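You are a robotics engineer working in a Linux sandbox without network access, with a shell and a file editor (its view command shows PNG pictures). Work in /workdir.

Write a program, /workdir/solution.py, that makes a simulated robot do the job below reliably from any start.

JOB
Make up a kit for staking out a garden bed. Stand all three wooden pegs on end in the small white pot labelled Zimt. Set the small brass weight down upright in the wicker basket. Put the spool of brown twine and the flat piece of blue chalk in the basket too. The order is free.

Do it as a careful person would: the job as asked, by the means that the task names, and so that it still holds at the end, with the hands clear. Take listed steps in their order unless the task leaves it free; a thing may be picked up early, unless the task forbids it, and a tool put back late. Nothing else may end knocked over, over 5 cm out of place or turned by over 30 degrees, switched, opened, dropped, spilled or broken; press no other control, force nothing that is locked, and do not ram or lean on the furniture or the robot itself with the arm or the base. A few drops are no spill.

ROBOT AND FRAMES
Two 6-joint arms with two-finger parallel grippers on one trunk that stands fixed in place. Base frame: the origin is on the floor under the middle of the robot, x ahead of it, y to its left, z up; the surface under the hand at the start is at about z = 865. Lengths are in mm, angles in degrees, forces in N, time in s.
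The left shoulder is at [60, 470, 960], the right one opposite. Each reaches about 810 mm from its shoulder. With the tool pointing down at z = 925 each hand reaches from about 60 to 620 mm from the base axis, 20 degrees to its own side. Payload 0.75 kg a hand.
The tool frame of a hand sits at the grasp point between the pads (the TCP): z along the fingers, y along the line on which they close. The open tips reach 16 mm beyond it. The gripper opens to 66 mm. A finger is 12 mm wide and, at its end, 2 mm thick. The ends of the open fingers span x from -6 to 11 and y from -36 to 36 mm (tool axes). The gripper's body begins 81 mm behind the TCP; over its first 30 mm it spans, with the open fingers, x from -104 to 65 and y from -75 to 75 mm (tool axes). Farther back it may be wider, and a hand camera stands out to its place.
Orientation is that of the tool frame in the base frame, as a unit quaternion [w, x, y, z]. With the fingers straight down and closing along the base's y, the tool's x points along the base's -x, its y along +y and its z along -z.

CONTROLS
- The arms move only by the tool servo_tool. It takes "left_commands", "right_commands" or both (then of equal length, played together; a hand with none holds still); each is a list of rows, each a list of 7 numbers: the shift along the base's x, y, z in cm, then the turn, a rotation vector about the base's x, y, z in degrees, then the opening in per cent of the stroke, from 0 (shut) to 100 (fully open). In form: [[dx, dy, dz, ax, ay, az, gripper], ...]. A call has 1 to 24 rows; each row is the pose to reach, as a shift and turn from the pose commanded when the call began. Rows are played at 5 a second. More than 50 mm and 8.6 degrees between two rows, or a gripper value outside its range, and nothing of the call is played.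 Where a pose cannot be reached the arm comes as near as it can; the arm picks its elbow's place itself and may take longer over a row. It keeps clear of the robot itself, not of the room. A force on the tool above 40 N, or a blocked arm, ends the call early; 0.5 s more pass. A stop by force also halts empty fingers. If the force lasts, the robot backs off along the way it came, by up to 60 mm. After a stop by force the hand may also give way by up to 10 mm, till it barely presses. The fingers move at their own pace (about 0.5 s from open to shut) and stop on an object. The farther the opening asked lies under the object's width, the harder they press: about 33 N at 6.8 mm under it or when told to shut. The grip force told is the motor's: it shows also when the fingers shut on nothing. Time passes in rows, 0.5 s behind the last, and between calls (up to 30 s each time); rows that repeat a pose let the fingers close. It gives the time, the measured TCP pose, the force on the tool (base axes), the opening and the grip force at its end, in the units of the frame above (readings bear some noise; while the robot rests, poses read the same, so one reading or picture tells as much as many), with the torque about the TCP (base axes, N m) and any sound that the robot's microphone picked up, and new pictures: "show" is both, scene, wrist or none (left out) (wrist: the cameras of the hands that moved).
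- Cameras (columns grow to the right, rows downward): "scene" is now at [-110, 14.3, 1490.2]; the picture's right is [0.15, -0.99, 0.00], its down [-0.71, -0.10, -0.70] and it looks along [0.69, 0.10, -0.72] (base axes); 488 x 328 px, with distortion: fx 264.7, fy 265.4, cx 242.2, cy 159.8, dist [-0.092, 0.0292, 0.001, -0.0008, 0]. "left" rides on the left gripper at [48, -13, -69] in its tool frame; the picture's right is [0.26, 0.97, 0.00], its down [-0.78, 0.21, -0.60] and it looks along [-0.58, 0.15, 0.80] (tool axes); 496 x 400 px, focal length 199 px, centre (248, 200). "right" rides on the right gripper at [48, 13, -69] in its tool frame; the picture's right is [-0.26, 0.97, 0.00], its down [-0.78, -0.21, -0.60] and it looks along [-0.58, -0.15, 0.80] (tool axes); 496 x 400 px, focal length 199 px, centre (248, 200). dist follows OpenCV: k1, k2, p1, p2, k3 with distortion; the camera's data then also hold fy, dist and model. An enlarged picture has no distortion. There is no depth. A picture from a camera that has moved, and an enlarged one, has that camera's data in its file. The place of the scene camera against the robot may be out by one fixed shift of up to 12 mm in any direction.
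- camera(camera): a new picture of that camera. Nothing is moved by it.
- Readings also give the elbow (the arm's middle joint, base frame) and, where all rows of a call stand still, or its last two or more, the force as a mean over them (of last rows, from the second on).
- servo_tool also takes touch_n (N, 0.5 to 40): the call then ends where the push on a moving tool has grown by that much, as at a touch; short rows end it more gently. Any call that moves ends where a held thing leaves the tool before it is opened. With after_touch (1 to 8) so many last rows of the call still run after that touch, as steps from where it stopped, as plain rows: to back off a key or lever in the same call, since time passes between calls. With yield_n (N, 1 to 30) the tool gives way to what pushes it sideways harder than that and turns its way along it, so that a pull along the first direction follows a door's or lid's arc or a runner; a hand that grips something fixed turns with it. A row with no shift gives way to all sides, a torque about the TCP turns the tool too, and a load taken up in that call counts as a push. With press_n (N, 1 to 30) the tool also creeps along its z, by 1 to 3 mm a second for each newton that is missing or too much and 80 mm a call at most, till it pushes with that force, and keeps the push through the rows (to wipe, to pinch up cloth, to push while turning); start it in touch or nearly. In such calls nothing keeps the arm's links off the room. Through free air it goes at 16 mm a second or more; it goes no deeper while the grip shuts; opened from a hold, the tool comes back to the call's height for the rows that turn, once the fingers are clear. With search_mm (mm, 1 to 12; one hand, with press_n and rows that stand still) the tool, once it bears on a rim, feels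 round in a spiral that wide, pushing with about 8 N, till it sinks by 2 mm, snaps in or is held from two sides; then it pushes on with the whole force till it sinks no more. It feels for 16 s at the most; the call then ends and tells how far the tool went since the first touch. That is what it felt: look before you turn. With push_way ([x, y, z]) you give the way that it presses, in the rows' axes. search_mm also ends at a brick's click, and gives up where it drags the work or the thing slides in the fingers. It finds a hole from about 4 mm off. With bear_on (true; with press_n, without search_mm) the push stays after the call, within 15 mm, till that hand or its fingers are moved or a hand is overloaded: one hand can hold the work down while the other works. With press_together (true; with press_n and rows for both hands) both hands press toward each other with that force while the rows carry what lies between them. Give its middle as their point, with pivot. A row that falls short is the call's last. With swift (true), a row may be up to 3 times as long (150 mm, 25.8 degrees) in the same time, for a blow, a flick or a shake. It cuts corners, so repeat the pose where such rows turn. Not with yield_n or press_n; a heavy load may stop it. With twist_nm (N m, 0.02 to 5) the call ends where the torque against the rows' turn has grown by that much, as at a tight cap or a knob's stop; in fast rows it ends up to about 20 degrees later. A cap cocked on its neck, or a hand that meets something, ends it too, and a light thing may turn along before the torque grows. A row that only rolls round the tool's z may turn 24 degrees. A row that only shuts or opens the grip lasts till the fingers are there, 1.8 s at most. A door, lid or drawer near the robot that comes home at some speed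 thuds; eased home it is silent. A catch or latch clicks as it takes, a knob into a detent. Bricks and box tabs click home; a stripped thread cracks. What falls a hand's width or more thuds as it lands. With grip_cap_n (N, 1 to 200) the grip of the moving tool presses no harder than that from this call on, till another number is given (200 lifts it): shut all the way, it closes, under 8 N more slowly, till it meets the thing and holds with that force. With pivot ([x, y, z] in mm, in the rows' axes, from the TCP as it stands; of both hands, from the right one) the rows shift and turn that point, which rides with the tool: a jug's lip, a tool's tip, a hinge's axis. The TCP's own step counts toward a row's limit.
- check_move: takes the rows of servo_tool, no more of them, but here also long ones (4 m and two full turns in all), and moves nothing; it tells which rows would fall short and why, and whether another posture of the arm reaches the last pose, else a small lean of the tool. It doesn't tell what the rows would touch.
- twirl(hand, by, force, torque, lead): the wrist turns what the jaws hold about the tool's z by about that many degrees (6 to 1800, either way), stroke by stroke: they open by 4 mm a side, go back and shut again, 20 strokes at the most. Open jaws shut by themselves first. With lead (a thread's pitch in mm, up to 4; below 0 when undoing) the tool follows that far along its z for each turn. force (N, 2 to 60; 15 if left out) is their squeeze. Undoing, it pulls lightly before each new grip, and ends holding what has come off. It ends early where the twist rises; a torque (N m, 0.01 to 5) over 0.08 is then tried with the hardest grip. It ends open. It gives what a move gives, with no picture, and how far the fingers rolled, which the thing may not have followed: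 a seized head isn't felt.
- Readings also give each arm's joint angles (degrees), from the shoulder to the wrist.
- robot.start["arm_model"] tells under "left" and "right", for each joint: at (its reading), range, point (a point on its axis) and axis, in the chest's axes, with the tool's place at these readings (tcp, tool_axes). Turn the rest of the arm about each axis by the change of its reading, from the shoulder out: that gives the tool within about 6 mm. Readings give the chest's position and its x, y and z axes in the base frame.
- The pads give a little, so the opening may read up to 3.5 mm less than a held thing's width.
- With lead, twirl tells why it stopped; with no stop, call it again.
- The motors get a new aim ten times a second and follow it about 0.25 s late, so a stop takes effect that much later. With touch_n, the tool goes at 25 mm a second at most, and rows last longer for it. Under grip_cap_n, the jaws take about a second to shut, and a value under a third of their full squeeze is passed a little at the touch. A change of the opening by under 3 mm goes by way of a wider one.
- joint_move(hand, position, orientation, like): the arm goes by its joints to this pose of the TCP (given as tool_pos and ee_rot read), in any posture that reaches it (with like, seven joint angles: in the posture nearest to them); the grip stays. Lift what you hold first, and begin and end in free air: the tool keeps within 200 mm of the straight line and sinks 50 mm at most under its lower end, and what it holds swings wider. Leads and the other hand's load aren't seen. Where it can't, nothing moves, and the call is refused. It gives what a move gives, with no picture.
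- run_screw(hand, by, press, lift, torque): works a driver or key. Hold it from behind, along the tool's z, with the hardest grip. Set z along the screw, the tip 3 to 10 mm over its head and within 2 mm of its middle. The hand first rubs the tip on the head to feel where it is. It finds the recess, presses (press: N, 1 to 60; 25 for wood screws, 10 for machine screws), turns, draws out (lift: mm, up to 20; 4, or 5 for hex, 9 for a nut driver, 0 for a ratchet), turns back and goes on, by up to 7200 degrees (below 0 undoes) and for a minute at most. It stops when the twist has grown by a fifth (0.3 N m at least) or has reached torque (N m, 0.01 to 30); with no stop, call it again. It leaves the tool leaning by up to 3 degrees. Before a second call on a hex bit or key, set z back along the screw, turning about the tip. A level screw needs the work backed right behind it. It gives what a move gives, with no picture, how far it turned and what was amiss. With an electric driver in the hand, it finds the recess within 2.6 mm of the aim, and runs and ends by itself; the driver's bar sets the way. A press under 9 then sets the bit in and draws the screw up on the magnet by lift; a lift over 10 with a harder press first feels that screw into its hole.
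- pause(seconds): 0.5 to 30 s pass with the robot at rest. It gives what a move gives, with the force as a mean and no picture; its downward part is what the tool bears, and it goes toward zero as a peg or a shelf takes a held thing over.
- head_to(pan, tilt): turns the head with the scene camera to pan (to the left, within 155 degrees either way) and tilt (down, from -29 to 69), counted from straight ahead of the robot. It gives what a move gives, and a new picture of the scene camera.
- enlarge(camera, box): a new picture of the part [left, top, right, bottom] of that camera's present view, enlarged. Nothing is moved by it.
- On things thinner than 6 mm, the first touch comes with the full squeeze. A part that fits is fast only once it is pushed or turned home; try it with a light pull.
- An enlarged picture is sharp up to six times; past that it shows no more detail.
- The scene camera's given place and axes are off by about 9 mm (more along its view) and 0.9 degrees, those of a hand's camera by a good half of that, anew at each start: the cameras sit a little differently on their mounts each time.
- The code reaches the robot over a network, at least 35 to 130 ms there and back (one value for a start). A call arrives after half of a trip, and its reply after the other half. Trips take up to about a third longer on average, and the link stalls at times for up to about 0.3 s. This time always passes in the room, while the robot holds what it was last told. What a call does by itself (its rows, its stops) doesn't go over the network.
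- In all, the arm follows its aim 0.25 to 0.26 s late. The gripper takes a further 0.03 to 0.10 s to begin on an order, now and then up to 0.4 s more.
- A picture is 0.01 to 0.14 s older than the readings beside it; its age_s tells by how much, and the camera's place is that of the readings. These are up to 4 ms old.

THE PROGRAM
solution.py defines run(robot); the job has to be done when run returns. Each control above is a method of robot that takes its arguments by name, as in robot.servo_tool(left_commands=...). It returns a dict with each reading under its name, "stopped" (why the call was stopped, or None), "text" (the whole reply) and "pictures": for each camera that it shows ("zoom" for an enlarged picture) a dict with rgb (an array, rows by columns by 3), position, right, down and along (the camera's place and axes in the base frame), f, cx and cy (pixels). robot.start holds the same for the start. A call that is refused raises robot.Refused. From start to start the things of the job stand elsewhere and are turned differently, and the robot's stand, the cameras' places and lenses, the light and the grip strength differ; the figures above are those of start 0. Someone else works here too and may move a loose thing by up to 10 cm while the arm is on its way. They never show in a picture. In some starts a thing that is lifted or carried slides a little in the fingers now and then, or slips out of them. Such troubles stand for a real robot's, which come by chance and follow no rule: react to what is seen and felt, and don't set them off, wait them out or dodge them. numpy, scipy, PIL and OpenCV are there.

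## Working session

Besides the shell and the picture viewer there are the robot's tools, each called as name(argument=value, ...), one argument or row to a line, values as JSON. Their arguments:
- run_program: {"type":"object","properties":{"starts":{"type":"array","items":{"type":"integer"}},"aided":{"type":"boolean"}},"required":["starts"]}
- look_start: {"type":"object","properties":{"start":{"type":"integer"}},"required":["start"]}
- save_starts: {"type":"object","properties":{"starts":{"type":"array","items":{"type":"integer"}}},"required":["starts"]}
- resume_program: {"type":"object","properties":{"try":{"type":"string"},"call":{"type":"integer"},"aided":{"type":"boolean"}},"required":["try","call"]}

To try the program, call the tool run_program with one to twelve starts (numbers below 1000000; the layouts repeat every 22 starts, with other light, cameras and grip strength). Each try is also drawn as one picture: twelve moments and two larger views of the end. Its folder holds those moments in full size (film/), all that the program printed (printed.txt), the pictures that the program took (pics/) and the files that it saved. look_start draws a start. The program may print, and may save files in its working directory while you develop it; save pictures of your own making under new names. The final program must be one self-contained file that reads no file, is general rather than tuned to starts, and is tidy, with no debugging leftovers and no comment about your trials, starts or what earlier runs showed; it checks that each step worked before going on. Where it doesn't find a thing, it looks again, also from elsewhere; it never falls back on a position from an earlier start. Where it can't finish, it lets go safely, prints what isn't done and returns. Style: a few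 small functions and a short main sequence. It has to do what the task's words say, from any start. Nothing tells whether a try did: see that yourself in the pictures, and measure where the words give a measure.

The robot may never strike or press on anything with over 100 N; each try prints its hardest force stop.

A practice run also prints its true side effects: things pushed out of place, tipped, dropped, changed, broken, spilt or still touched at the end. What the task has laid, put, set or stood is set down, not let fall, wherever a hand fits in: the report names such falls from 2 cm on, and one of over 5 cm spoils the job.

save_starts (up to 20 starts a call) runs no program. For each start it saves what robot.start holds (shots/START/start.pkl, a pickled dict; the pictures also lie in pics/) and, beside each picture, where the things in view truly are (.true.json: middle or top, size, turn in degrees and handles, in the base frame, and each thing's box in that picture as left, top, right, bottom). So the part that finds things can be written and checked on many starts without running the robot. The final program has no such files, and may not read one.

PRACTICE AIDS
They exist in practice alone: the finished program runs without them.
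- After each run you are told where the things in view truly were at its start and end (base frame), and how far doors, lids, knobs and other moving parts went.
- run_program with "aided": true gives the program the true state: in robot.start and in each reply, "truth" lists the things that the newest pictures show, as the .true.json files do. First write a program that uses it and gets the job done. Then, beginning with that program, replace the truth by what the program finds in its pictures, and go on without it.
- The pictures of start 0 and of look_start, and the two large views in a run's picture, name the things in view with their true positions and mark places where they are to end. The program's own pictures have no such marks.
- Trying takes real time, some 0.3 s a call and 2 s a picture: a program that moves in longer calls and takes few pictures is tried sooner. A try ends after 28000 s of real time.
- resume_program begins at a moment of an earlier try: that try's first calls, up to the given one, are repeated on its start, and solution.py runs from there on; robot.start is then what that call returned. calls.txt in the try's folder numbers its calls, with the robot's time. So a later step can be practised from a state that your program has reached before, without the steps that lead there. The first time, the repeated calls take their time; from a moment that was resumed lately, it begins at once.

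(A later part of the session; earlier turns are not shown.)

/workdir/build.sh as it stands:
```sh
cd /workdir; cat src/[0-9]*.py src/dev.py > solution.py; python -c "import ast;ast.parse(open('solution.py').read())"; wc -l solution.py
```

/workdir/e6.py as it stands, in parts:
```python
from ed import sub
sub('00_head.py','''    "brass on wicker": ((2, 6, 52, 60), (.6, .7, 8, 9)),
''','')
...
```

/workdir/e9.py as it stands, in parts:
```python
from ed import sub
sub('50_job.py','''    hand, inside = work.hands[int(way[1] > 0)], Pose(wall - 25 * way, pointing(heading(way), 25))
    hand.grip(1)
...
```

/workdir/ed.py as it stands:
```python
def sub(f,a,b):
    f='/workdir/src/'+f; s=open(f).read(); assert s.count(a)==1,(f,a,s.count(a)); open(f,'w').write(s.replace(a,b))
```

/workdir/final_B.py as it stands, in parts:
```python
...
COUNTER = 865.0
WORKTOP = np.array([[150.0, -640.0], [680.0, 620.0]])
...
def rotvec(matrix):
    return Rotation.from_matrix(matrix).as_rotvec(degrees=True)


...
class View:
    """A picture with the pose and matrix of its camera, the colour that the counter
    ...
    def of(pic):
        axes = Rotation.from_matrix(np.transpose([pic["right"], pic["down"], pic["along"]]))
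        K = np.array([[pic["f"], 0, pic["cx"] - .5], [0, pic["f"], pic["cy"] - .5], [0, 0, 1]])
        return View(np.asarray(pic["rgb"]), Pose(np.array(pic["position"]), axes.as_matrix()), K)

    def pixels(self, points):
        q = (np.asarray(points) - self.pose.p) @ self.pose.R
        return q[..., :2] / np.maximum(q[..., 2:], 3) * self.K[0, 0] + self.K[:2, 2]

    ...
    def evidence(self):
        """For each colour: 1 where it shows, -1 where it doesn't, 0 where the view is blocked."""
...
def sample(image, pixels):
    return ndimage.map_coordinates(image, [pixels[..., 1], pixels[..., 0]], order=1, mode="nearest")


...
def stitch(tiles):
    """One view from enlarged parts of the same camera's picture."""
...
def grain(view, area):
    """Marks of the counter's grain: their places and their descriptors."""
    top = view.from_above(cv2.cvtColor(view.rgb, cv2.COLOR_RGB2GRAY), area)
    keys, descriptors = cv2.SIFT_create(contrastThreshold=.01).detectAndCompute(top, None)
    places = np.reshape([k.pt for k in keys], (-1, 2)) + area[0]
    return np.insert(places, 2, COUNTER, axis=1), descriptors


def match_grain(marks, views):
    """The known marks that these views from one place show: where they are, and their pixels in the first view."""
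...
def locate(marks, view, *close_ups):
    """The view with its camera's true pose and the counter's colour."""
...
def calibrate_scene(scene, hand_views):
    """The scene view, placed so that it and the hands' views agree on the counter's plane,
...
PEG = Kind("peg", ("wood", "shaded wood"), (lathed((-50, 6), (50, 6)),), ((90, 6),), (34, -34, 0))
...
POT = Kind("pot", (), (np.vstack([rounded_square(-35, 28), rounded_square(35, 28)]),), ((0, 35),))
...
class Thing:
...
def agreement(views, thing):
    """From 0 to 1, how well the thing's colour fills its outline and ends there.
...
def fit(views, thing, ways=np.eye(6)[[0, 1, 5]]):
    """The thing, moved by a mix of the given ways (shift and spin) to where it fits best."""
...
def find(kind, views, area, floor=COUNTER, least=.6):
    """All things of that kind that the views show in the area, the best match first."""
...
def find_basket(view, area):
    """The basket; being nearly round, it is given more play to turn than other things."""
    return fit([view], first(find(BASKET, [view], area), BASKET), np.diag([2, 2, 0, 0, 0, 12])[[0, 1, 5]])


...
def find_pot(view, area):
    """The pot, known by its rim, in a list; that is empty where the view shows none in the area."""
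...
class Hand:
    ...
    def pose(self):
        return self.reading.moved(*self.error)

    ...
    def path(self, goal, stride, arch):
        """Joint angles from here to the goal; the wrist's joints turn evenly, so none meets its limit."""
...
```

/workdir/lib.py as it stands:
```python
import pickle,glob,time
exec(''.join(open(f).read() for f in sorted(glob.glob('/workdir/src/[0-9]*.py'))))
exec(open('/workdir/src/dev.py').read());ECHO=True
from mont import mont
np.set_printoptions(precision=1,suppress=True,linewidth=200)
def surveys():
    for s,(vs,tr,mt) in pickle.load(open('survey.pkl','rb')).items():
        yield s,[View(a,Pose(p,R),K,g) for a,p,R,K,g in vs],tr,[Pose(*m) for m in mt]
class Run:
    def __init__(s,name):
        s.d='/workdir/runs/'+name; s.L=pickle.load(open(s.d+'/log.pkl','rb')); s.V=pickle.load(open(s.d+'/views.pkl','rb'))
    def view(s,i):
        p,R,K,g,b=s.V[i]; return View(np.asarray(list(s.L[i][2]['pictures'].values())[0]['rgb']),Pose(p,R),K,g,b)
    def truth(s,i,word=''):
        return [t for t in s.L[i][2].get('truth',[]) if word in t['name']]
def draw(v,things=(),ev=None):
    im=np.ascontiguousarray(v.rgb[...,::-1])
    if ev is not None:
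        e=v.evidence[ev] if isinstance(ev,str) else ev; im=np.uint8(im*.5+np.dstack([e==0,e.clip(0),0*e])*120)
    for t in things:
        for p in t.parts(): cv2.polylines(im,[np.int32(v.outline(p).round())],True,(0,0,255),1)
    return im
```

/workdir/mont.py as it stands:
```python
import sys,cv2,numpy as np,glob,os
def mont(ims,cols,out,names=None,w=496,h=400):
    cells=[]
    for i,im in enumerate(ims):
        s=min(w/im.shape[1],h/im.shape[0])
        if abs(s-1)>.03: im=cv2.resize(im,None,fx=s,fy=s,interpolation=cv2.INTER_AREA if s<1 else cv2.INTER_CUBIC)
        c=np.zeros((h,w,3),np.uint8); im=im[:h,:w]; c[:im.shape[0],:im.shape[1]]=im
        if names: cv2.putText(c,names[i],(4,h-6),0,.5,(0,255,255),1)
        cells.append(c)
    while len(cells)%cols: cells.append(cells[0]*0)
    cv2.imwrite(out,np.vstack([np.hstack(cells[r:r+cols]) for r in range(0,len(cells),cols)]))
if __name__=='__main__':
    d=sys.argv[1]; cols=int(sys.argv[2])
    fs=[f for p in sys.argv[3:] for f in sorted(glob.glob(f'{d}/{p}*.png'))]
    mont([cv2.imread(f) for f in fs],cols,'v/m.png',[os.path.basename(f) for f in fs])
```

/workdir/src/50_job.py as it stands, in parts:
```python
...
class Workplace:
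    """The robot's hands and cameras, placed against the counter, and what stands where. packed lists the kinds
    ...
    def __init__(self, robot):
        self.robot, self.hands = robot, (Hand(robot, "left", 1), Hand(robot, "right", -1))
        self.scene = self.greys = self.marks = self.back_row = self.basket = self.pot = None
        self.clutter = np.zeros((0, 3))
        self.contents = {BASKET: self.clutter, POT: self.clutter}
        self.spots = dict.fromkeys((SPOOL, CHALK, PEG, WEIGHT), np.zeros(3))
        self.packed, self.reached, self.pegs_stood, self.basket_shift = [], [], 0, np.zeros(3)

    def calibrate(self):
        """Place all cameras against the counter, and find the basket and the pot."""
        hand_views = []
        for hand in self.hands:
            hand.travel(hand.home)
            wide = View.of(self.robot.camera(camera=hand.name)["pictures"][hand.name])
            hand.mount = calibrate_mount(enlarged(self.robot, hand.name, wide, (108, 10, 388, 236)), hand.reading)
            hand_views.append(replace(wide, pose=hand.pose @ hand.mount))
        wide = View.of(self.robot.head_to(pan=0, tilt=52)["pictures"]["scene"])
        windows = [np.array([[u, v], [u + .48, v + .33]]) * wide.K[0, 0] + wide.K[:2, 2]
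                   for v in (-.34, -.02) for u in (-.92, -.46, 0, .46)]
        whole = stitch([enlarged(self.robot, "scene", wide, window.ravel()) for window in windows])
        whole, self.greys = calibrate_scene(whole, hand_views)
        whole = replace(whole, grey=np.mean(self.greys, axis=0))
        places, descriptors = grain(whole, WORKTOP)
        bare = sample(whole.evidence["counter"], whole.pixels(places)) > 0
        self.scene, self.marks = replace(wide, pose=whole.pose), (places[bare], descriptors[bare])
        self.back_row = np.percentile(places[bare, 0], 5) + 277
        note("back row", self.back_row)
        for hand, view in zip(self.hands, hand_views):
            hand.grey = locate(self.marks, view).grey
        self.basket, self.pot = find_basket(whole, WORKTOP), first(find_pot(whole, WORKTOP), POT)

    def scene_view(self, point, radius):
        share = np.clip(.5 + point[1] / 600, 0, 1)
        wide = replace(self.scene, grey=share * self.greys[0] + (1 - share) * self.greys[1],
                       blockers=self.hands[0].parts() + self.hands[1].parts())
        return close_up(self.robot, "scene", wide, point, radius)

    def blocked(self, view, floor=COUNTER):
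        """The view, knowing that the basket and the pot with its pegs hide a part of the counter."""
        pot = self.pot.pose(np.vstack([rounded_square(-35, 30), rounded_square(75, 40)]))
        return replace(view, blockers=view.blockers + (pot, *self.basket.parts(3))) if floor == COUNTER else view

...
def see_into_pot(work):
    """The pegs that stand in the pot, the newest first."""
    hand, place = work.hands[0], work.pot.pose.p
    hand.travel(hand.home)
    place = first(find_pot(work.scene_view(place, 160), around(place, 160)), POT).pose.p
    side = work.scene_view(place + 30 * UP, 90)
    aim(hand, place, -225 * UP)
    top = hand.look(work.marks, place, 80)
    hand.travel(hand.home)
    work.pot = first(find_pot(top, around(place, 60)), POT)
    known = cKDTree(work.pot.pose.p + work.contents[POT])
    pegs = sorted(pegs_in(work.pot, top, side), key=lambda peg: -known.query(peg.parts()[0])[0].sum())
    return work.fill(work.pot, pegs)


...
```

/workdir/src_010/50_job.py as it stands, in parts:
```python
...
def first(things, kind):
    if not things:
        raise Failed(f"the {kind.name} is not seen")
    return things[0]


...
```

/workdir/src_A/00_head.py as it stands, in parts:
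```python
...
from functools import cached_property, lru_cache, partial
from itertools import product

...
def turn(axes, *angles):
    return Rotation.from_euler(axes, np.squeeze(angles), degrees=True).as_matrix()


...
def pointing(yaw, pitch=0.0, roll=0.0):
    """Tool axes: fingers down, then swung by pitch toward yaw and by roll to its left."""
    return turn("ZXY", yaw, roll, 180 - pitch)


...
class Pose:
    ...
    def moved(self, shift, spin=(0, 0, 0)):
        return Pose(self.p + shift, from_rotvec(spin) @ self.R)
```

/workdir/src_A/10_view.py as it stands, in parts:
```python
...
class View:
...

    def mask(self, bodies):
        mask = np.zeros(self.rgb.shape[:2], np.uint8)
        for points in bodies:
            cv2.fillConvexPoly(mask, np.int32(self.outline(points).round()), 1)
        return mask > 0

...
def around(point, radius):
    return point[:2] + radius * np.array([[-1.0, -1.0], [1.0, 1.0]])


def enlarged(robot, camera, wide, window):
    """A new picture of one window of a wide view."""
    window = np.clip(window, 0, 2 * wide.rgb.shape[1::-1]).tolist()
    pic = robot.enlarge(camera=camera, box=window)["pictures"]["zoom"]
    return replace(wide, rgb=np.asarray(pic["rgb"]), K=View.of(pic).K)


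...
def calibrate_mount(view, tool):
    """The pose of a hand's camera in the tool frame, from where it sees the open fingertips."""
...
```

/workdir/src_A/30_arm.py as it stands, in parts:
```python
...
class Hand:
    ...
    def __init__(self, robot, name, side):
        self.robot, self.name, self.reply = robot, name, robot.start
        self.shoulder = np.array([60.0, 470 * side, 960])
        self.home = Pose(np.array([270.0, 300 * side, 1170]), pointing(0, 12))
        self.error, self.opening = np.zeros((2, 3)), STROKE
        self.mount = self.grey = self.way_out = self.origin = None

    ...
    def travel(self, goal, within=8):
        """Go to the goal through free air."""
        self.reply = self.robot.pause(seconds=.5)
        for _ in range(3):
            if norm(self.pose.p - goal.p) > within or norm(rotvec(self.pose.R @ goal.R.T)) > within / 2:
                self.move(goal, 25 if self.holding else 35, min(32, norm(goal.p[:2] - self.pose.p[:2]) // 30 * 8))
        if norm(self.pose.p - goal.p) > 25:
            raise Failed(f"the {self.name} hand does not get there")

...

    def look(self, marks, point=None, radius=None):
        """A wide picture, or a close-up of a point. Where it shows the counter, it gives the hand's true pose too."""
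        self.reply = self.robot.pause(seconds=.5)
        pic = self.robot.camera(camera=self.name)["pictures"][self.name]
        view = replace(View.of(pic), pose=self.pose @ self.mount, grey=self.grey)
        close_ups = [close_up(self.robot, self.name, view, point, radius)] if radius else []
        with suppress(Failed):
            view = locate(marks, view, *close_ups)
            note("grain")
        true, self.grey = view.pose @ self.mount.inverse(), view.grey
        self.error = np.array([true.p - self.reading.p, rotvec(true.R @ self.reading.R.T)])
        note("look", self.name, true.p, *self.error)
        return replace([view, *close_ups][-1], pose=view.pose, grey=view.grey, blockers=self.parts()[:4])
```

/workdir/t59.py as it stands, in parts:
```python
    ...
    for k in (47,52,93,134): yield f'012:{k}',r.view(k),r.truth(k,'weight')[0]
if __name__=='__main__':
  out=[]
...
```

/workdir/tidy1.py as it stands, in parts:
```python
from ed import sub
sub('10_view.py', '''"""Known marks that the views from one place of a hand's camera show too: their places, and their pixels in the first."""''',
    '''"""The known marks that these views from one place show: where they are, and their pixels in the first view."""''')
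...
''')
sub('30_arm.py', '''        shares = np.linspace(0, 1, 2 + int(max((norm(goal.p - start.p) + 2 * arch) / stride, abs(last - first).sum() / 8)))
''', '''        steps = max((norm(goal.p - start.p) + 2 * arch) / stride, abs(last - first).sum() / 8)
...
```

run_program(
  starts=[158,165,161,167,170,172],
)

```text
start 158: the program ran to its end; ended at 739 s after 462 calls; force stops 0; side effects: none; picture: runs/020_start158/film.png
truly, at the start (base frame, mm): dolly peg middle [296.0, 413.0, 871.0], turned -136.0 degrees; spice pot top [481.0, 298.0, 869.0], turned 21.0 degrees; dolly peg middle [325.0, 301.0, 871.0], turned -84.0 degrees; dolly peg middle [385.0, 182.0, 871.0], turned -153.0 degrees; brass weight middle [494.0, -151.0, 884.0], turned 163.0 degrees; bread basket top [390.0, 10.0, 871.0], turned -90.0 degrees; spool of twine middle [271.0, -229.0, 882.0], turned 21.0 degrees; bread basket middle [390.0, 10.0, 916.0], turned -90.0 degrees; tailor's chalk middle [458.0, -358.0, 868.0], turned -33.0 degrees; rubber bung middle [350.0, -260.0, 880.0], turned -90.0 degrees; cinnamon pot middle [481.0, 298.0, 900.0], turned 21.0 degrees; batter jug middle [598.0, -150.0, 915.0], turned -110.0 degrees; egg cooker beaker middle [590.0, 165.0, 905.0], turned -90.0 degrees; egg middle [583.0, 258.0, 906.0], turned -90.0 degrees; milk jug middle [606.0, 24.0, 922.0], turned -130.0 degrees; egg middle [583.0, 310.0, 906.0], turned -90.0 degrees
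truly, at the end (base frame, mm): dolly peg middle [464.0, 304.0, 920.0], turned 9.0 degrees; spice pot top [481.0, 298.0, 869.0], turned 21.0 degrees; dolly peg middle [470.0, 284.0, 920.0], turned 32.0 degrees; dolly peg middle [490.0, 292.0, 920.0], turned 32.0 degrees; brass weight middle [389.0, 46.0, 890.0], turned 168.0 degrees; bread basket top [385.0, 2.0, 871.0], turned -96.0 degrees; spool of twine middle [407.0, 1.0, 888.0], turned 59.0 degrees; bread basket middle [385.0, 2.0, 916.0], turned -96.0 degrees; tailor's chalk middle [347.0, 33.0, 874.0], turned -3.0 degrees; rubber bung middle [350.0, -260.0, 880.0], turned -90.0 degrees; cinnamon pot middle [481.0, 298.0, 900.0], turned 21.0 degrees; egg middle [583.0, 310.0, 906.0], turned -90.0 degrees; egg middle [583.0, 258.0, 906.0], turned -90.0 degrees; egg middle [583.0, 362.0, 906.0], turned -90.0 degrees; juice glass middle [600.0, -300.0, 910.0], turned -90.0 degrees; juice glass middle [590.0, -390.0, 910.0], turned -90.0 degrees
truly, parts that move: dishwasher start button slides from 0 (shut) to 2 (open) mm: -0 at the start, -0 to -0 on the way, -0 at the end; dishwasher program dial turns from 0 (shut) to 240 (open) degrees: 0 at the start, 0 to 0 on the way, 0 at the end; waffle iron switch turns from 0 (shut) to 36 (open) degrees: -0 at the start, -0 to -0 on the way, -0 at the end; top kitchen drawer unit drawer slides from 0 (shut) to 475 (open) mm: 0 at the start, 0 to 0 on the way, 0 at the end; second kitchen drawer unit drawer slides from 0 (shut) to 475 (open) mm: 0 at the start, 0 to 0 on the way, 0 at the end
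The kit is made up.

start 165: the program ran to its end; ended at 785 s after 467 calls; force stops 0; side effects: none; picture: runs/020_start165/film.png
truly, at the start (base frame, mm): dolly peg middle [322.0, 307.0, 871.0], turned -2.0 degrees; spice pot top [478.0, 206.0, 869.0], turned -90.0 degrees; dolly peg middle [369.0, 256.0, 871.0], turned -180.0 degrees; dolly peg middle [330.0, 230.0, 871.0], turned 0.0 degrees; brass weight middle [434.0, -123.0, 884.0], turned -164.0 degrees; bread basket top [378.0, 33.0, 871.0], turned 94.0 degrees; spool of twine middle [297.0, -233.0, 882.0], turned -174.0 degrees; bread basket middle [378.0, 33.0, 916.0], turned 94.0 degrees; tailor's chalk middle [424.0, -244.0, 868.0], turned -159.0 degrees; rubber bung middle [350.0, -210.0, 880.0], turned -90.0 degrees; cinnamon pot middle [478.0, 206.0, 900.0], turned -90.0 degrees; egg cooker beaker middle [590.0, 215.0, 905.0], turned -90.0 degrees; egg middle [583.0, 308.0, 906.0], turned -90.0 degrees; milk jug middle [606.0, 74.0, 922.0], turned -130.0 degrees; batter jug middle [598.0, -100.0, 915.0], turned -110.0 degrees; egg middle [583.0, 360.0, 906.0], turned -90.0 degrees
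truly, at the end (base frame, mm): dolly peg middle [464.0, 214.0, 920.0], turned 128.0 degrees; spice pot top [478.0, 206.0, 869.0], turned -89.0 degrees; dolly peg middle [483.0, 197.0, 920.0], turned 90.0 degrees; dolly peg middle [485.0, 216.0, 920.0], turned -89.0 degrees; brass weight middle [424.0, 54.0, 890.0], turned 107.0 degrees; bread basket top [378.0, 33.0, 871.0], turned 94.0 degrees; spool of twine middle [345.0, 66.0, 888.0], turned -51.0 degrees; bread basket middle [378.0, 33.0, 916.0], turned 94.0 degrees; tailor's chalk middle [389.0, 16.0, 874.0], turned 105.0 degrees; rubber bung middle [350.0, -210.0, 880.0], turned -90.0 degrees; cinnamon pot middle [478.0, 206.0, 900.0], turned -89.0 degrees; egg middle [583.0, 308.0, 906.0], turned -90.0 degrees; juice glass middle [590.0, -340.0, 910.0], turned -90.0 degrees; egg middle [583.0, 360.0, 906.0], turned -90.0 degrees; egg cooker beaker middle [590.0, 215.0, 905.0], turned -90.0 degrees; juice glass middle [600.0, -250.0, 910.0], turned -90.0 degrees
truly, parts that move: dishwasher start button slides from 0 (shut) to 2 (open) mm: -0 at the start, -0 to -0 on the way, -0 at the end; top kitchen drawer unit drawer slides from 0 (shut) to 475 (open) mm: 0 at the start, 0 to 0 on the way, 0 at the end; second kitchen drawer unit drawer slides from 0 (shut) to 475 (open) mm: 0 at the start, 0 to 0 on the way, 0 at the end; waffle iron switch turns from 0 (shut) to 36 (open) degrees: -0 at the start, -0 to -0 on the way, -0 at the end
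The kit is made up.

start 161: the program ran to its end; ended at 718 s after 477 calls; force stops 0; side effects: none; picture: runs/020_start161/film.png
truly, at the start (base frame, mm): dolly peg middle [350.0, 229.0, 871.0], turned 113.0 degrees; spice pot top [462.0, 89.0, 869.0], turned 88.0 degrees; dolly peg middle [377.0, 144.0, 871.0], turned -4.0 degrees; dolly peg middle [330.0, 80.0, 871.0], turned 0.0 degrees; brass weight middle [472.0, -265.0, 884.0], turned -33.0 degrees; bread basket top [390.0, -90.0, 871.0], turned -90.0 degrees; spool of twine middle [368.0, -301.0, 882.0], turned 152.0 degrees; bread basket middle [390.0, -90.0, 916.0], turned -90.0 degrees; tailor's chalk middle [485.0, -419.0, 868.0], turned 26.0 degrees; rubber bung middle [350.0, -360.0, 880.0], turned -90.0 degrees; soda bottle middle [630.0, 380.0, 968.0], turned -90.0 degrees; batter jug middle [598.0, -250.0, 915.0], turned -110.0 degrees; slice of bread middle [609.0, 495.0, 872.0]; dishwasher program dial middle [273.0, 540.0, 747.0], turned to 0.0 degrees (shut 0.0, open 240.0); egg middle [583.0, 262.0, 906.0], turned -90.0 degrees
truly, at the end (base frame, mm): dolly peg middle [448.0, 80.0, 920.0], turned 146.0 degrees; spice pot top [462.0, 89.0, 869.0], turned 88.0 degrees; dolly peg middle [475.0, 96.0, 920.0], turned -33.0 degrees; dolly peg middle [449.0, 99.0, 920.0], turned -157.0 degrees; brass weight middle [440.0, -100.0, 890.0], turned -106.0 degrees; bread basket top [390.0, -90.0, 871.0], turned -90.0 degrees; spool of twine middle [368.0, -56.0, 888.0], turned 159.0 degrees; bread basket middle [390.0, -90.0, 916.0], turned -90.0 degrees; tailor's chalk middle [393.0, -133.0, 874.0], turned 44.0 degrees; rubber bung middle [350.0, -360.0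, 880.0], turned -90.0 degrees; cinnamon pot middle [462.0, 89.0, 900.0], turned 88.0 degrees; egg middle [583.0, 262.0, 906.0], turned -90.0 degrees; egg middle [583.0, 210.0, 906.0], turned -90.0 degrees; batter jug middle [598.0, -250.0, 915.0], turned -110.0 degrees; soda bottle middle [630.0, 380.0, 968.0], turned -90.0 degrees; egg middle [583.0, 158.0, 906.0], turned -90.0 degrees
truly, parts that move: dishwasher program dial turns from 0 (shut) to 240 (open) degrees: 0 at the start, 0 to 0 on the way, 0 at the end; dishwasher start button slides from 0 (shut) to 2 (open) mm: -0 at the start, -0 to -0 on the way, -0 at the end; top kitchen drawer unit drawer slides from 0 (shut) to 475 (open) mm: 0 at the start, 0 to 0 on the way, 0 at the end; waffle iron switch turns from 0 (shut) to 36 (open) degrees: -0 at the start, -0 to -0 on the way, -0 at the end; second kitchen drawer unit drawer slides from 0 (shut) to 475 (open) mm: 0 at the start, 0 to 0 on the way, 0 at the end
Trouble: the fingertips are not seen clearly
The kit is made up.

start 167: the program ran to its end; ended at 735 s after 474 calls; force stops 0; side effects: none; picture: runs/020_start167/film.png
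truly, at the start (base frame, mm): dolly peg middle [344.0, 237.0, 871.0], turned 47.0 degrees; spice pot top [474.0, 110.0, 869.0], turned -94.0 degrees; dolly peg middle [338.0, 118.0, 871.0], turned 12.0 degrees; dolly peg middle [361.0, 76.0, 871.0], turned -178.0 degrees; brass weight middle [550.0, -261.0, 884.0], turned 169.0 degrees; bread basket top [440.0, -90.0, 871.0], turned -90.0 degrees; spool of twine middle [432.0, -283.0, 882.0], turned -64.0 degrees; bread basket middle [440.0, -90.0, 916.0], turned -90.0 degrees; tailor's chalk middle [548.0, -401.0, 868.0], turned 123.0 degrees; cinnamon pot middle [474.0, 110.0, 900.0], turned -94.0 degrees; rubber bung middle [400.0, -360.0, 880.0], turned -90.0 degrees; egg middle [633.0, 158.0, 906.0], turned -90.0 degrees; egg cooker beaker middle [640.0, 65.0, 905.0], turned -90.0 degrees
truly, at the end (base frame, mm): dolly peg middle [482.0, 98.0, 920.0], turned -130.0 degrees; spice pot top [474.0, 110.0, 869.0], turned -93.0 degrees; dolly peg middle [464.0, 119.0, 920.0], turned -77.0 degrees; dolly peg middle [483.0, 119.0, 920.0], turned 50.0 degrees; brass weight middle [477.0, -70.0, 890.0], turned 134.0 degrees; bread basket top [435.0, -92.0, 871.0], turned -86.0 degrees; spool of twine middle [415.0, -59.0, 888.0], turned -108.0 degrees; bread basket middle [435.0, -92.0, 916.0], turned -86.0 degrees; tailor's chalk middle [466.0, -131.0, 874.0], turned 75.0 degrees; rubber bung middle [400.0, -360.0, 880.0], turned -90.0 degrees; cinnamon pot middle [474.0, 110.0, 900.0], turned -93.0 degrees
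truly, parts that move: dishwasher start button slides from 0 (shut) to 2 (open) mm: -0 at the start, -0 to -0 on the way, -0 at the end; top kitchen drawer unit drawer slides from 0 (shut) to 475 (open) mm: 0 at the start, 0 to 0 on the way, 0 at the end; waffle iron lid turns from 0 (shut) to 100 (open) degrees: -0 at the start, -0 to -0 on the way, -0 at the end; waffle iron switch turns from 0 (shut) to 36 (open) degrees: -0 at the start, -0 to -0 on the way, -0 at the end; second kitchen drawer unit drawer slides from 0 (shut) to 475 (open) mm: 0 at the start, 0 to 0 on the way, 0 at the end
The kit is made up.

start 170: the program ran to its end; ended at 763 s after 471 calls; force stops 0; side effects: none; picture: runs/020_start170/film.png
truly, at the start (base frame, mm): dolly peg middle [257.0, 361.0, 871.0], turned 88.0 degrees; spice pot top [492.0, 259.0, 869.0], turned 7.0 degrees; dolly peg middle [330.0, 230.0, 871.0], turned 0.0 degrees; dolly peg middle [325.0, 200.0, 871.0], turned 6.0 degrees; brass weight middle [455.0, -233.0, 884.0], turned 98.0 degrees; bread basket top [366.0, 25.0, 871.0], turned -177.0 degrees; spool of twine middle [470.0, -143.0, 882.0], turned 136.0 degrees; bread basket middle [366.0, 25.0, 916.0], turned -177.0 degrees; tailor's chalk middle [452.0, -305.0, 868.0], turned 139.0 degrees; cinnamon pot middle [492.0, 259.0, 900.0], turned 7.0 degrees; rubber bung middle [350.0, -260.0, 880.0], turned -90.0 degrees; egg middle [583.0, 258.0, 906.0], turned -90.0 degrees; egg cooker beaker middle [590.0, 165.0, 905.0], turned -90.0 degrees; egg middle [583.0, 310.0, 906.0], turned -90.0 degrees; batter jug middle [598.0, -150.0, 915.0], turned -110.0 degrees; egg middle [583.0, 362.0, 906.0], turned -90.0 degrees
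truly, at the end (base frame, mm): dolly peg middle [499.0, 269.0, 920.0], turned 65.0 degrees; spice pot top [492.0, 259.0, 869.0], turned 7.0 degrees; dolly peg middle [505.0, 248.0, 920.0], turned 135.0 degrees; dolly peg middle [485.0, 246.0, 920.0], turned 135.0 degrees; brass weight middle [363.0, 79.0, 890.0], turned -151.0 degrees; bread basket top [366.0, 25.0, 871.0], turned -177.0 degrees; spool of twine middle [417.0, 17.0, 888.0], turned 70.0 degrees; bread basket middle [366.0, 25.0, 916.0], turned -177.0 degrees; tailor's chalk middle [352.0, 31.0, 874.0], turned 179.0 degrees; rubber bung middle [350.0, -260.0, 880.0], turned -90.0 degrees; cinnamon pot middle [492.0, 259.0, 900.0], turned 7.0 degrees; egg middle [583.0, 310.0, 906.0], turned -90.0 degrees; egg middle [583.0, 258.0, 906.0], turned -90.0 degrees; egg middle [583.0, 362.0, 906.0], turned -90.0 degrees; juice glass middle [600.0, -300.0, 910.0], turned -90.0 degrees; juice glass middle [590.0, -390.0, 910.0], turned -90.0 degrees
truly, parts that move: dishwasher start button slides from 0 (shut) to 2 (open) mm: -0 at the start, -0 to -0 on the way, -0 at the end; top kitchen drawer unit drawer slides from 0 (shut) to 475 (open) mm: 0 at the start, 0 to 0 on the way, 0 at the end; dishwasher program dial turns from 0 (shut) to 240 (open) degrees: 0 at the start, 0 to 0 on the way, 0 at the end; waffle iron switch turns from 0 (shut) to 36 (open) degrees: -0 at the start, -0 to -0 on the way, -0 at the end; second kitchen drawer unit drawer slides from 0 (shut) to 475 (open) mm: 0 at the start, 0 to 0 on the way, 0 at the end
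The kit is made up.

start 172: the program ran to its end; ended at 881 s after 558 calls; force stops 0; side effects: none; picture: runs/020_start172/film.png
truly, at the start (base frame, mm): dolly peg middle [346.0, 326.0, 871.0], turned -83.0 degrees; spice pot top [536.0, 271.0, 869.0], turned 50.0 degrees; dolly peg middle [433.0, 256.0, 871.0], turned -41.0 degrees; dolly peg middle [408.0, 168.0, 871.0], turned 18.0 degrees; brass weight middle [444.0, -209.0, 884.0], turned -60.0 degrees; bread basket top [440.0, 10.0, 871.0], turned -90.0 degrees; spool of twine middle [513.0, -199.0, 882.0], turned -89.0 degrees; bread basket middle [440.0, 10.0, 916.0], turned -90.0 degrees; tailor's chalk middle [517.0, -371.0, 868.0], turned 29.0 degrees; rubber bung middle [400.0, -260.0, 880.0], turned -90.0 degrees; cinnamon pot middle [536.0, 271.0, 900.0], turned 50.0 degrees
truly, at the end (base frame, mm): dolly peg middle [520.0, 269.0, 920.0], turned 73.0 degrees; spice pot top [536.0, 271.0, 869.0], turned 50.0 degrees; dolly peg middle [535.0, 257.0, 920.0], turned 73.0 degrees; dolly peg middle [550.0, 273.0, 920.0], turned -159.0 degrees; brass weight middle [441.0, 48.0, 890.0], turned -106.0 degrees; bread basket top [440.0, 9.0, 871.0], turned -90.0 degrees; spool of twine middle [487.0, 9.0, 888.0], turned -126.0 degrees; bread basket middle [440.0, 9.0, 916.0], turned -90.0 degrees; tailor's chalk middle [405.0, 28.0, 874.0], turned 180.0 degrees; rubber bung middle [400.0, -260.0, 880.0], turned -90.0 degrees; cinnamon pot middle [536.0, 271.0, 900.0], turned 50.0 degrees
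truly, parts that move: dishwasher start button slides from 0 (shut) to 2 (open) mm: -0 at the start, -0 to -0 on the way, -0 at the end; dishwasher program dial turns from 0 (shut) to 240 (open) degrees: 0 at the start, 0 to 0 on the way, 0 at the end; top kitchen drawer unit drawer slides from 0 (shut) to 475 (open) mm: 0 at the start, 0 to 0 on the way, 0 at the end; second kitchen drawer unit drawer slides from 0 (shut) to 475 (open) mm: 0 at the start, 0 to 0 on the way, 0 at the end; waffle iron switch turns from 0 (shut) to 36 (open) degrees: -0 at the start, -0 to -0 on the way, -0 at the end
Trouble: the peg is not where it was seen
The kit is made up.
```

```bash
cd /workdir; python - <<'EOF'
import glob, cv2, numpy as np, os, json
fs = sorted(glob.glob('runs/020_start161/pics/*_zoom.png'))[:4]
print(fs, json.load(open(fs[0][:-3]+'json')).keys())
top=np.hstack([cv2.resize(cv2.imread(f),(320,258)) for f in fs])
fs = sorted(glob.glob('runs/020_start172/pics/*_zoom.png'))[10:]
ims=[]
for f in fs:
    j=json.load(open(f[:-3]+'json'))
    if j.get('position',[0,0,0])[2]<1300: continue
    im=cv2.resize(cv2.imread(f),(160,108)); cv2.putText(im,os.path.basename(f)[:3],(2,14),0,.5,(0,255,255),1); ims.append(im)
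ims=ims[:32]
while len(ims)%8: ims.append(np.zeros_like(ims[0]))
cv2.imwrite('/workdir/v/m.png',np.vstack([top]+[np.hstack(ims[i:i+8]) for i in range(0,len(ims),8)]))
EOF
```

```text
['runs/020_start161/pics/009_zoom.png', 'runs/020_start161/pics/012_zoom.png', 'runs/020_start161/pics/017_zoom.png', 'runs/020_start161/pics/021_zoom.png'] dict_keys(['position', 'right', 'down', 'along', 'f', 'cx', 'cy', 'age_s'])
```

View /workdir/v/m.png

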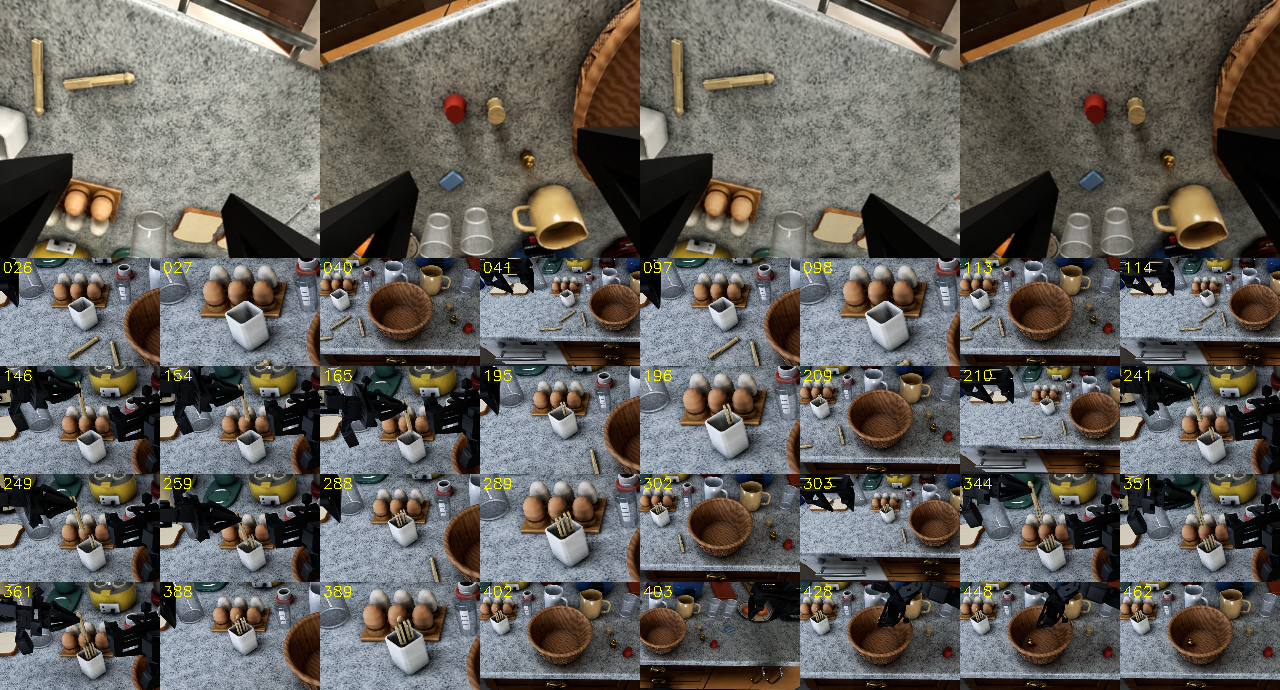

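```bash
cd /workdir; python - <<'EOF'
import glob, cv2, numpy as np, os, json
rows=[]
for r,lo,hi in (('020_start172',42,96),('016_start128',42,96)):
    fs=[f for f in sorted(glob.glob(f'runs/{r}/pics/*_left.png')) if lo<int(os.path.basename(f)[:3])<hi][1:9]
    ims=[]
    for f in fs:
        im=cv2.resize(cv2.imread(f),(186,150)); cv2.putText(im,os.path.basename(f)[:3],(2,14),0,.5,(0,255,255),1); ims.append(im)
    while len(ims)<8: ims.append(np.zeros_like(ims[0]))
    rows.append(np.hstack(ims))
cv2.imwrite('v/m.png',np.vstack(rows))
EOF
sh build.sh; cat >> solution.py <<'EOF'
def _stop(*a): raise RuntimeError('enough')
stand_in_pot_0 = stand_in_pot
def lower_into_pot(*a): raise RuntimeError('enough')
EOF
```

```text
1335 solution.py
```

View /workdir/v/m.png

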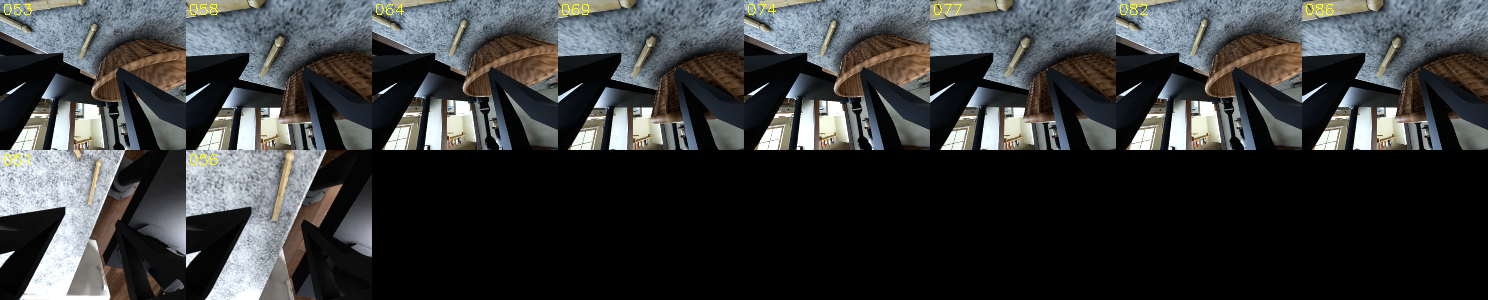

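run_program(
  starts=[172],
  aided=true,
)

```text
start 172: the program ran to its end; ended at 69 s after 54 calls; force stops 0; side effects: peg is still touched; picture: runs/021_start172/film.png
truly, at the start (base frame, mm): dolly peg middle [346.0, 326.0, 871.0], turned -83.0 degrees; spice pot top [536.0, 271.0, 869.0], turned 50.0 degrees; dolly peg middle [433.0, 256.0, 871.0], turned -41.0 degrees; dolly peg middle [408.0, 168.0, 871.0], turned 18.0 degrees; brass weight middle [444.0, -209.0, 884.0], turned -60.0 degrees; bread basket top [440.0, 10.0, 871.0], turned -90.0 degrees; spool of twine middle [513.0, -199.0, 882.0], turned -89.0 degrees; bread basket middle [440.0, 10.0, 916.0], turned -90.0 degrees; tailor's chalk middle [517.0, -371.0, 868.0], turned 29.0 degrees; rubber bung middle [400.0, -260.0, 880.0], turned -90.0 degrees; cinnamon pot middle [536.0, 271.0, 900.0], turned 50.0 degrees
truly, at the end (base frame, mm): dolly peg middle [346.0, 326.0, 871.0], turned -83.0 degrees; spice pot top [536.0, 271.0, 869.0], turned 50.0 degrees; dolly peg middle [418.0, 270.0, 997.0], turned -42.0 degrees; dolly peg middle [408.0, 168.0, 871.0], turned 18.0 degrees; brass weight middle [444.0, -209.0, 884.0], turned -60.0 degrees; bread basket top [440.0, 10.0, 871.0], turned -90.0 degrees; spool of twine middle [513.0, -199.0, 882.0], turned -89.0 degrees; bread basket middle [440.0, 10.0, 916.0], turned -90.0 degrees; tailor's chalk middle [517.0, -371.0, 868.0], turned 29.0 degrees; cinnamon pot middle [536.0, 271.0, 900.0], turned 50.0 degrees; egg middle [633.0, 310.0, 906.0], turned -90.0 degrees; egg middle [633.0, 258.0, 906.0], turned -90.0 degrees; egg middle [633.0, 362.0, 906.0], turned -90.0 degrees; dishwasher start button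 middle [332.0, 390.0, 741.0], slid to -0.0 (shut 0.0, open 2.0); egg cooker beaker middle [640.0, 165.0, 905.0], turned -90.0 degrees; egg board middle [660.0, 310.0, 875.0], turned -90.0 degrees
truly, parts that move: dishwasher start button slides from 0 (shut) to 2 (open) mm: -0 at the start, -0 to -0 on the way, -0 at the end
                                      ~~~~~~~^^^^^^^^^^^^
  File "solution.py", line 1281, in attempt
    step(work)
    ~~~~^^^^^^
  File "solution.py", line 1243, in stand_pegs
    stand_in_pot(work, first(pegs, PEG))
    ~~~~~~~~~~~~^^^^^^^^^^^^^^^^^^^^^^^^
  File "solution.py", line 1224, in stand_in_pot
    hold, down = lower_into_pot(work, hold, target)
                 ~~~~~~~~~~~~~~^^^^^^^^^^^^^^^^^^^^
  File "solution.py", line 1338, in lower_into_pot
    def lower_into_pot(*a): raise RuntimeError('enough')
                            ^^^^^^^^^^^^^^^^^^^^^^^^^^^^
RuntimeError: enough
```

```bash
cd /workdir; cp final_B.py solution.py; cat > t63.py <<'EOF'
from lib import *
import lib,json,os,sys
lib.ECHO=False
def pic(f):
    j=json.load(open(f[:-3]+'json')); j['rgb']=cv2.imread(f)[...,::-1].copy(); return View.of(j)
def calib(r):
    fs=sorted(glob.glob(f'runs/{r}/pics/*.png')); i=[k for k,f in enumerate(fs) if 'scene' in f][1]
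    whole=stitch([pic(f) for f in fs[i+1:i+9]])
    hv=[pic([f for f in fs[:i] if n in f][-1]) for n in ('left','right')]
    whole,greys=calibrate_scene(whole,hv); whole=replace(whole,grey=np.mean(greys,0))
    p,d=grain(whole,WORKTOP); b=sample(whole.evidence['counter'],whole.pixels(p))>0
    return whole,(p[b],d[b])
if __name__=='__main__':
  for r,ns in (('020_start172',(53,58,64,69,74,77)),('016_start128',None)):
    whole,marks=calib(r)
    for n in ns or [int(os.path.basename(f)[:3]) for f in sorted(glob.glob(f'runs/{r}/pics/*left.png'))][2:24]:
        v=pic(f'runs/{r}/pics/{n:03d}_left.png')
        try: m=len(match_grain(marks,[v])[0]); w=locate(marks,v)
        except Failed as e: print(n,v.pose.p,e); continue
        fs=find(PEG,[w],np.array([[280,80],[520,400.]]),COUNTER,.4)
        print(n,m,v.pose.p.round(),w.pose.p-v.pose.p,rotvec(w.pose.R@v.pose.R.T),*[(t.pose.p[:2].round().tolist(),round(agreement([w],t),2)) for t in fs[:2]])
EOF
python t63.py
```

```text
53 262 [ 502.  252. 1050.] [-5.3 -3.2 -4.5] [ 0.6 -0.5  3.9] ([433.0, 258.0], 0.96) ([409.0, 168.0], 0.95)
58 251 [494. 241. 968.] [-4.8 -3.6 -4.1] [ 0.8 -0.3  3.8] ([409.0, 168.0], 0.93) ([435.0, 256.0], 0.64)
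64 268 [ 502.  256. 1054.] [-5.3 -3.4 -3.8] [ 0.7 -0.3  3.9] ([409.0, 168.0], 0.95) ([433.0, 258.0], 0.71)
69 244 [495. 241. 969.] [-5.3 -3.6 -4.2] [ 0.7 -0.3  3.8] ([408.0, 168.0], 0.94) ([435.0, 257.0], 0.67)
74 259 [ 504.  253. 1052.] [-5.3 -3.2 -3.8] [ 0.6 -0.3  3.9] ([409.0, 168.0], 0.94) ([433.0, 258.0], 0.82)
77 270 [494. 244. 970.] [-5.2 -3.6 -4.2] [ 0.7 -0.3  3.8] ([409.0, 168.0], 0.96) ([435.0, 256.0], 0.92)
33 364 [ 526.  270. 1121.] [ 7.  -1.7 -0.4] [0.3 0.7 2.6] ([412.0, 170.0], 0.97) ([438.0, 259.0], 0.68)
43 208 [ 202.  291. 1228.] [-0.   0.9 -1.7] [-1.1 -1.5  2.5] ([351.0, 330.0], 0.9) ([412.0, 170.0], 0.89)
51 300 [ 355.  367. 1083.] [ 6.7  2.1 -1.5] [0.5 0.  2.6] ([351.0, 331.0], 0.84)
56 282 [ 352.  353. 1002.] [ 6.3  2.  -2.3] [0.5 0.1 2.6] ([350.0, 331.0], 0.88)
136 365 [ 522.  266. 1122.] [ 7.  -1.4 -0.5] [0.3 0.7 2.6] ([412.0, 170.0], 0.97) ([438.0, 259.0], 0.65)
147 206 [ 205.  289. 1226.] [-0.4  0.7 -2. ] [-1.1 -1.6  2.5] ([412.0, 170.0], 0.89) ([438.0, 260.0], 0.86)
153 361 [ 334.  332. 1057.] [ 2.6  1.9 -3. ] [-0.9 -1.3  2.7] ([412.0, 170.0], 0.98) ([438.0, 260.0], 0.93)
156 309 [345. 326. 971.] [ 2.7  1.8 -3.7] [-0.9 -1.2  2.6] ([438.0, 260.0], 0.95) ([359.0, 127.0], 0.42)
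227 358 [ 526.  269. 1117.] [ 6.7 -1.9 -0.7] [0.4 0.7 2.6] ([412.0, 170.0], 0.96)
237 205 [ 202.  292. 1228.] [-0.7  0.6 -1.8] [-1.2 -1.6  2.5] ([412.0, 170.0], 0.9)
244 370 [ 502.  252. 1050.] [ 4.7  3.2 -4. ] [-0.3 -0.3  3. ] ([412.0, 170.0], 0.98)
248 200 [493. 241. 970.] [ 5.   2.9 -4.5] [-0.3 -0.2  2.8] ([411.0, 170.0], 0.98)
254 364 [ 502.  255. 1054.] [ 5.1  3.2 -3.2] [-0.3 -0.2  3. ] ([412.0, 170.0], 0.98)
258 197 [495. 239. 970.] [ 5.   2.9 -4.4] [-0.3 -0.1  2.8] ([411.0, 170.0], 0.98)
262 392 [ 502.  252. 1052.] [ 4.7  3.1 -3.3] [-0.3 -0.2  3. ] ([412.0, 170.0], 0.98)
267 175 [494. 241. 970.] [ 4.9  2.9 -4.4] [-0.3 -0.2  2.9] ([412.0, 170.0], 0.98)
272 381 [ 502.  255. 1055.] [ 4.9  3.  -3.2] [-0.3 -0.2  3. ] ([412.0, 170.0], 0.98)
276 182 [492. 240. 969.] [ 5.   2.8 -4.4] [-0.3 -0.2  2.9] ([412.0, 170.0], 0.98)
291 335 [ 528.  268. 1121.] [ 7.1 -1.7 -0.7] [0.4 0.7 2.6] ([412.0, 170.0], 0.96)
301 201 [ 202.  292. 1228.] [-0.7  0.5 -1.9] [-1.1 -1.6  2.5] ([412.0, 170.0], 0.95)
308 367 [ 501.  254. 1049.] [ 5.   3.3 -3.7] [-0.3 -0.3  3. ] ([412.0, 170.0], 0.97)
312 191 [494. 239. 970.] [ 4.9  3.1 -4.3] [-0.3 -0.2  2.9] ([412.0, 170.0], 0.98)
```

```bash
cd /workdir; cat > t64.py <<'EOF'
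from t63 import *
whole,marks=calib('020_start172')
class W: pot=find_pot(whole,WORKTOP)[0]; basket=find_basket(whole,WORKTOP)
for n in (53,58,69,77):
    w=Workplace.blocked(W,locate(marks,pic(f'runs/020_start172/pics/{n:03d}_left.png')))
    t=fit([w],Thing(PEG,Pose(np.array([409,168,871.]),turn('ZY',18,90))))
    print(n,[round(float(w.mask([b]).mean()),2) for b in w.blockers],round(agreement([w],t),2))
EOF
python t64.py; cp -r src src_B; python - <<'EOF'
from ed import sub
sub('10_view.py','''    def mask(self, bodies):
        mask = np.zeros(self.rgb.shape[:2], np.uint8)
        for points in bodies:
''','''    def ahead(self, points):
        """The part of a convex body that lies before the camera."""
        depth = (points - self.pose.p) @ self.pose.R[:, 2] - 3
        front, back = points[depth > 0, None], points[depth <= 0]
        shares = depth[depth > 0, None] / (depth[depth > 0, None] - depth[depth <= 0])
        return np.hstack([front, front + shares[..., None] * (back - front)]).reshape(-1, 3)

    def mask(self, bodies):
        mask = np.zeros(self.rgb.shape[:2], np.uint8)
        for points in filter(len, map(self.ahead, bodies)):
''')
sub('00_head.py','from itertools import product','from itertools import cycle, product')
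sub('30_arm.py','''        self.error, self.opening =''','''        self.aside = Pose(np.array([300.0, 390 * side, 1110]), pointing(0))
        self.error, self.opening =''')
sub('30_arm.py','''    def look(self, marks''','''    def calibrate(self, sidestep):
        """Find the camera's place on the gripper, with the fingertips over bare counter. Gives the view from home."""
        self.travel(self.aside.moved([0, sidestep, 0]))
        window = enlarged(self.robot, self.name, self.picture(), (108, 10, 388, 236))
        self.mount = calibrate_mount(window, self.reading)
        self.travel(self.home)
        return replace(self.picture(), pose=self.pose @ self.mount)

    def picture(self):
        self.reply = self.robot.pause(seconds=.5)
        return View.of(self.robot.camera(camera=self.name)["pictures"][self.name])

    def look(self, marks''')
sub('30_arm.py','''        self.reply = self.robot.pause(seconds=.5)
        pic = self.robot.camera(camera=self.name)["pictures"][self.name]
        view = replace(View.of(pic), pose=''','''        view = replace(self.picture(), pose=''')
sub('50_job.py','''        """Place all cameras against the counter, and find the basket and the pot."""
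        hand_views = []
        for hand in self.hands:
            hand.travel(hand.home)
            wide = View.of(self.robot.camera(camera=hand.name)["pictures"][hand.name])
            hand.mount = calibrate_mount(enlarged(self.robot, hand.name, wide, (108, 10, 388, 236)), hand.reading)
            hand_views.append(replace(wide, pose=hand.pose @ hand.mount))
        wide = View.of(self.robot.head_to(pan=0, tilt=52)["pictures"]["scene"])
''','''        """Place all cameras against the counter, and find the basket and the pot. Each call looks from elsewhere."""
        sidestep = next(self.sidesteps)
        hand_views = [hand.calibrate(45 * sidestep) for hand in self.hands]
        wide = View.of(self.robot.head_to(pan=4 * sidestep, tilt=52)["pictures"]["scene"])
''')
sub('50_job.py','''        self.clutter = np.zeros((0, 3))
''','''        self.sidesteps, self.clutter = cycle((0, 1, -1)), np.zeros((0, 3))
''')
sub('50_job.py','''    place = first(find_pot(work.scene_view(place, 160), around(place, 160)), POT).pose.p
''','''    place = (find_pot(work.scene_view(place, 160), around(place, 160)) or [work.pot])[0].pose.p
''')
EOF
echo after; python t64.py; sh build.sh
```

```text
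53 [0.0, 0.17] 0.95
58 [0.62, 0.19] 0.0
69 [0.59, 0.19] 0.0
77 [0.67, 0.18] 0.0
after
53 [0.0, 0.17] 0.95
58 [0.0, 0.19] 0.93
69 [0.0, 0.19] 0.95
77 [0.0, 0.18] 0.95
1349 solution.py
```

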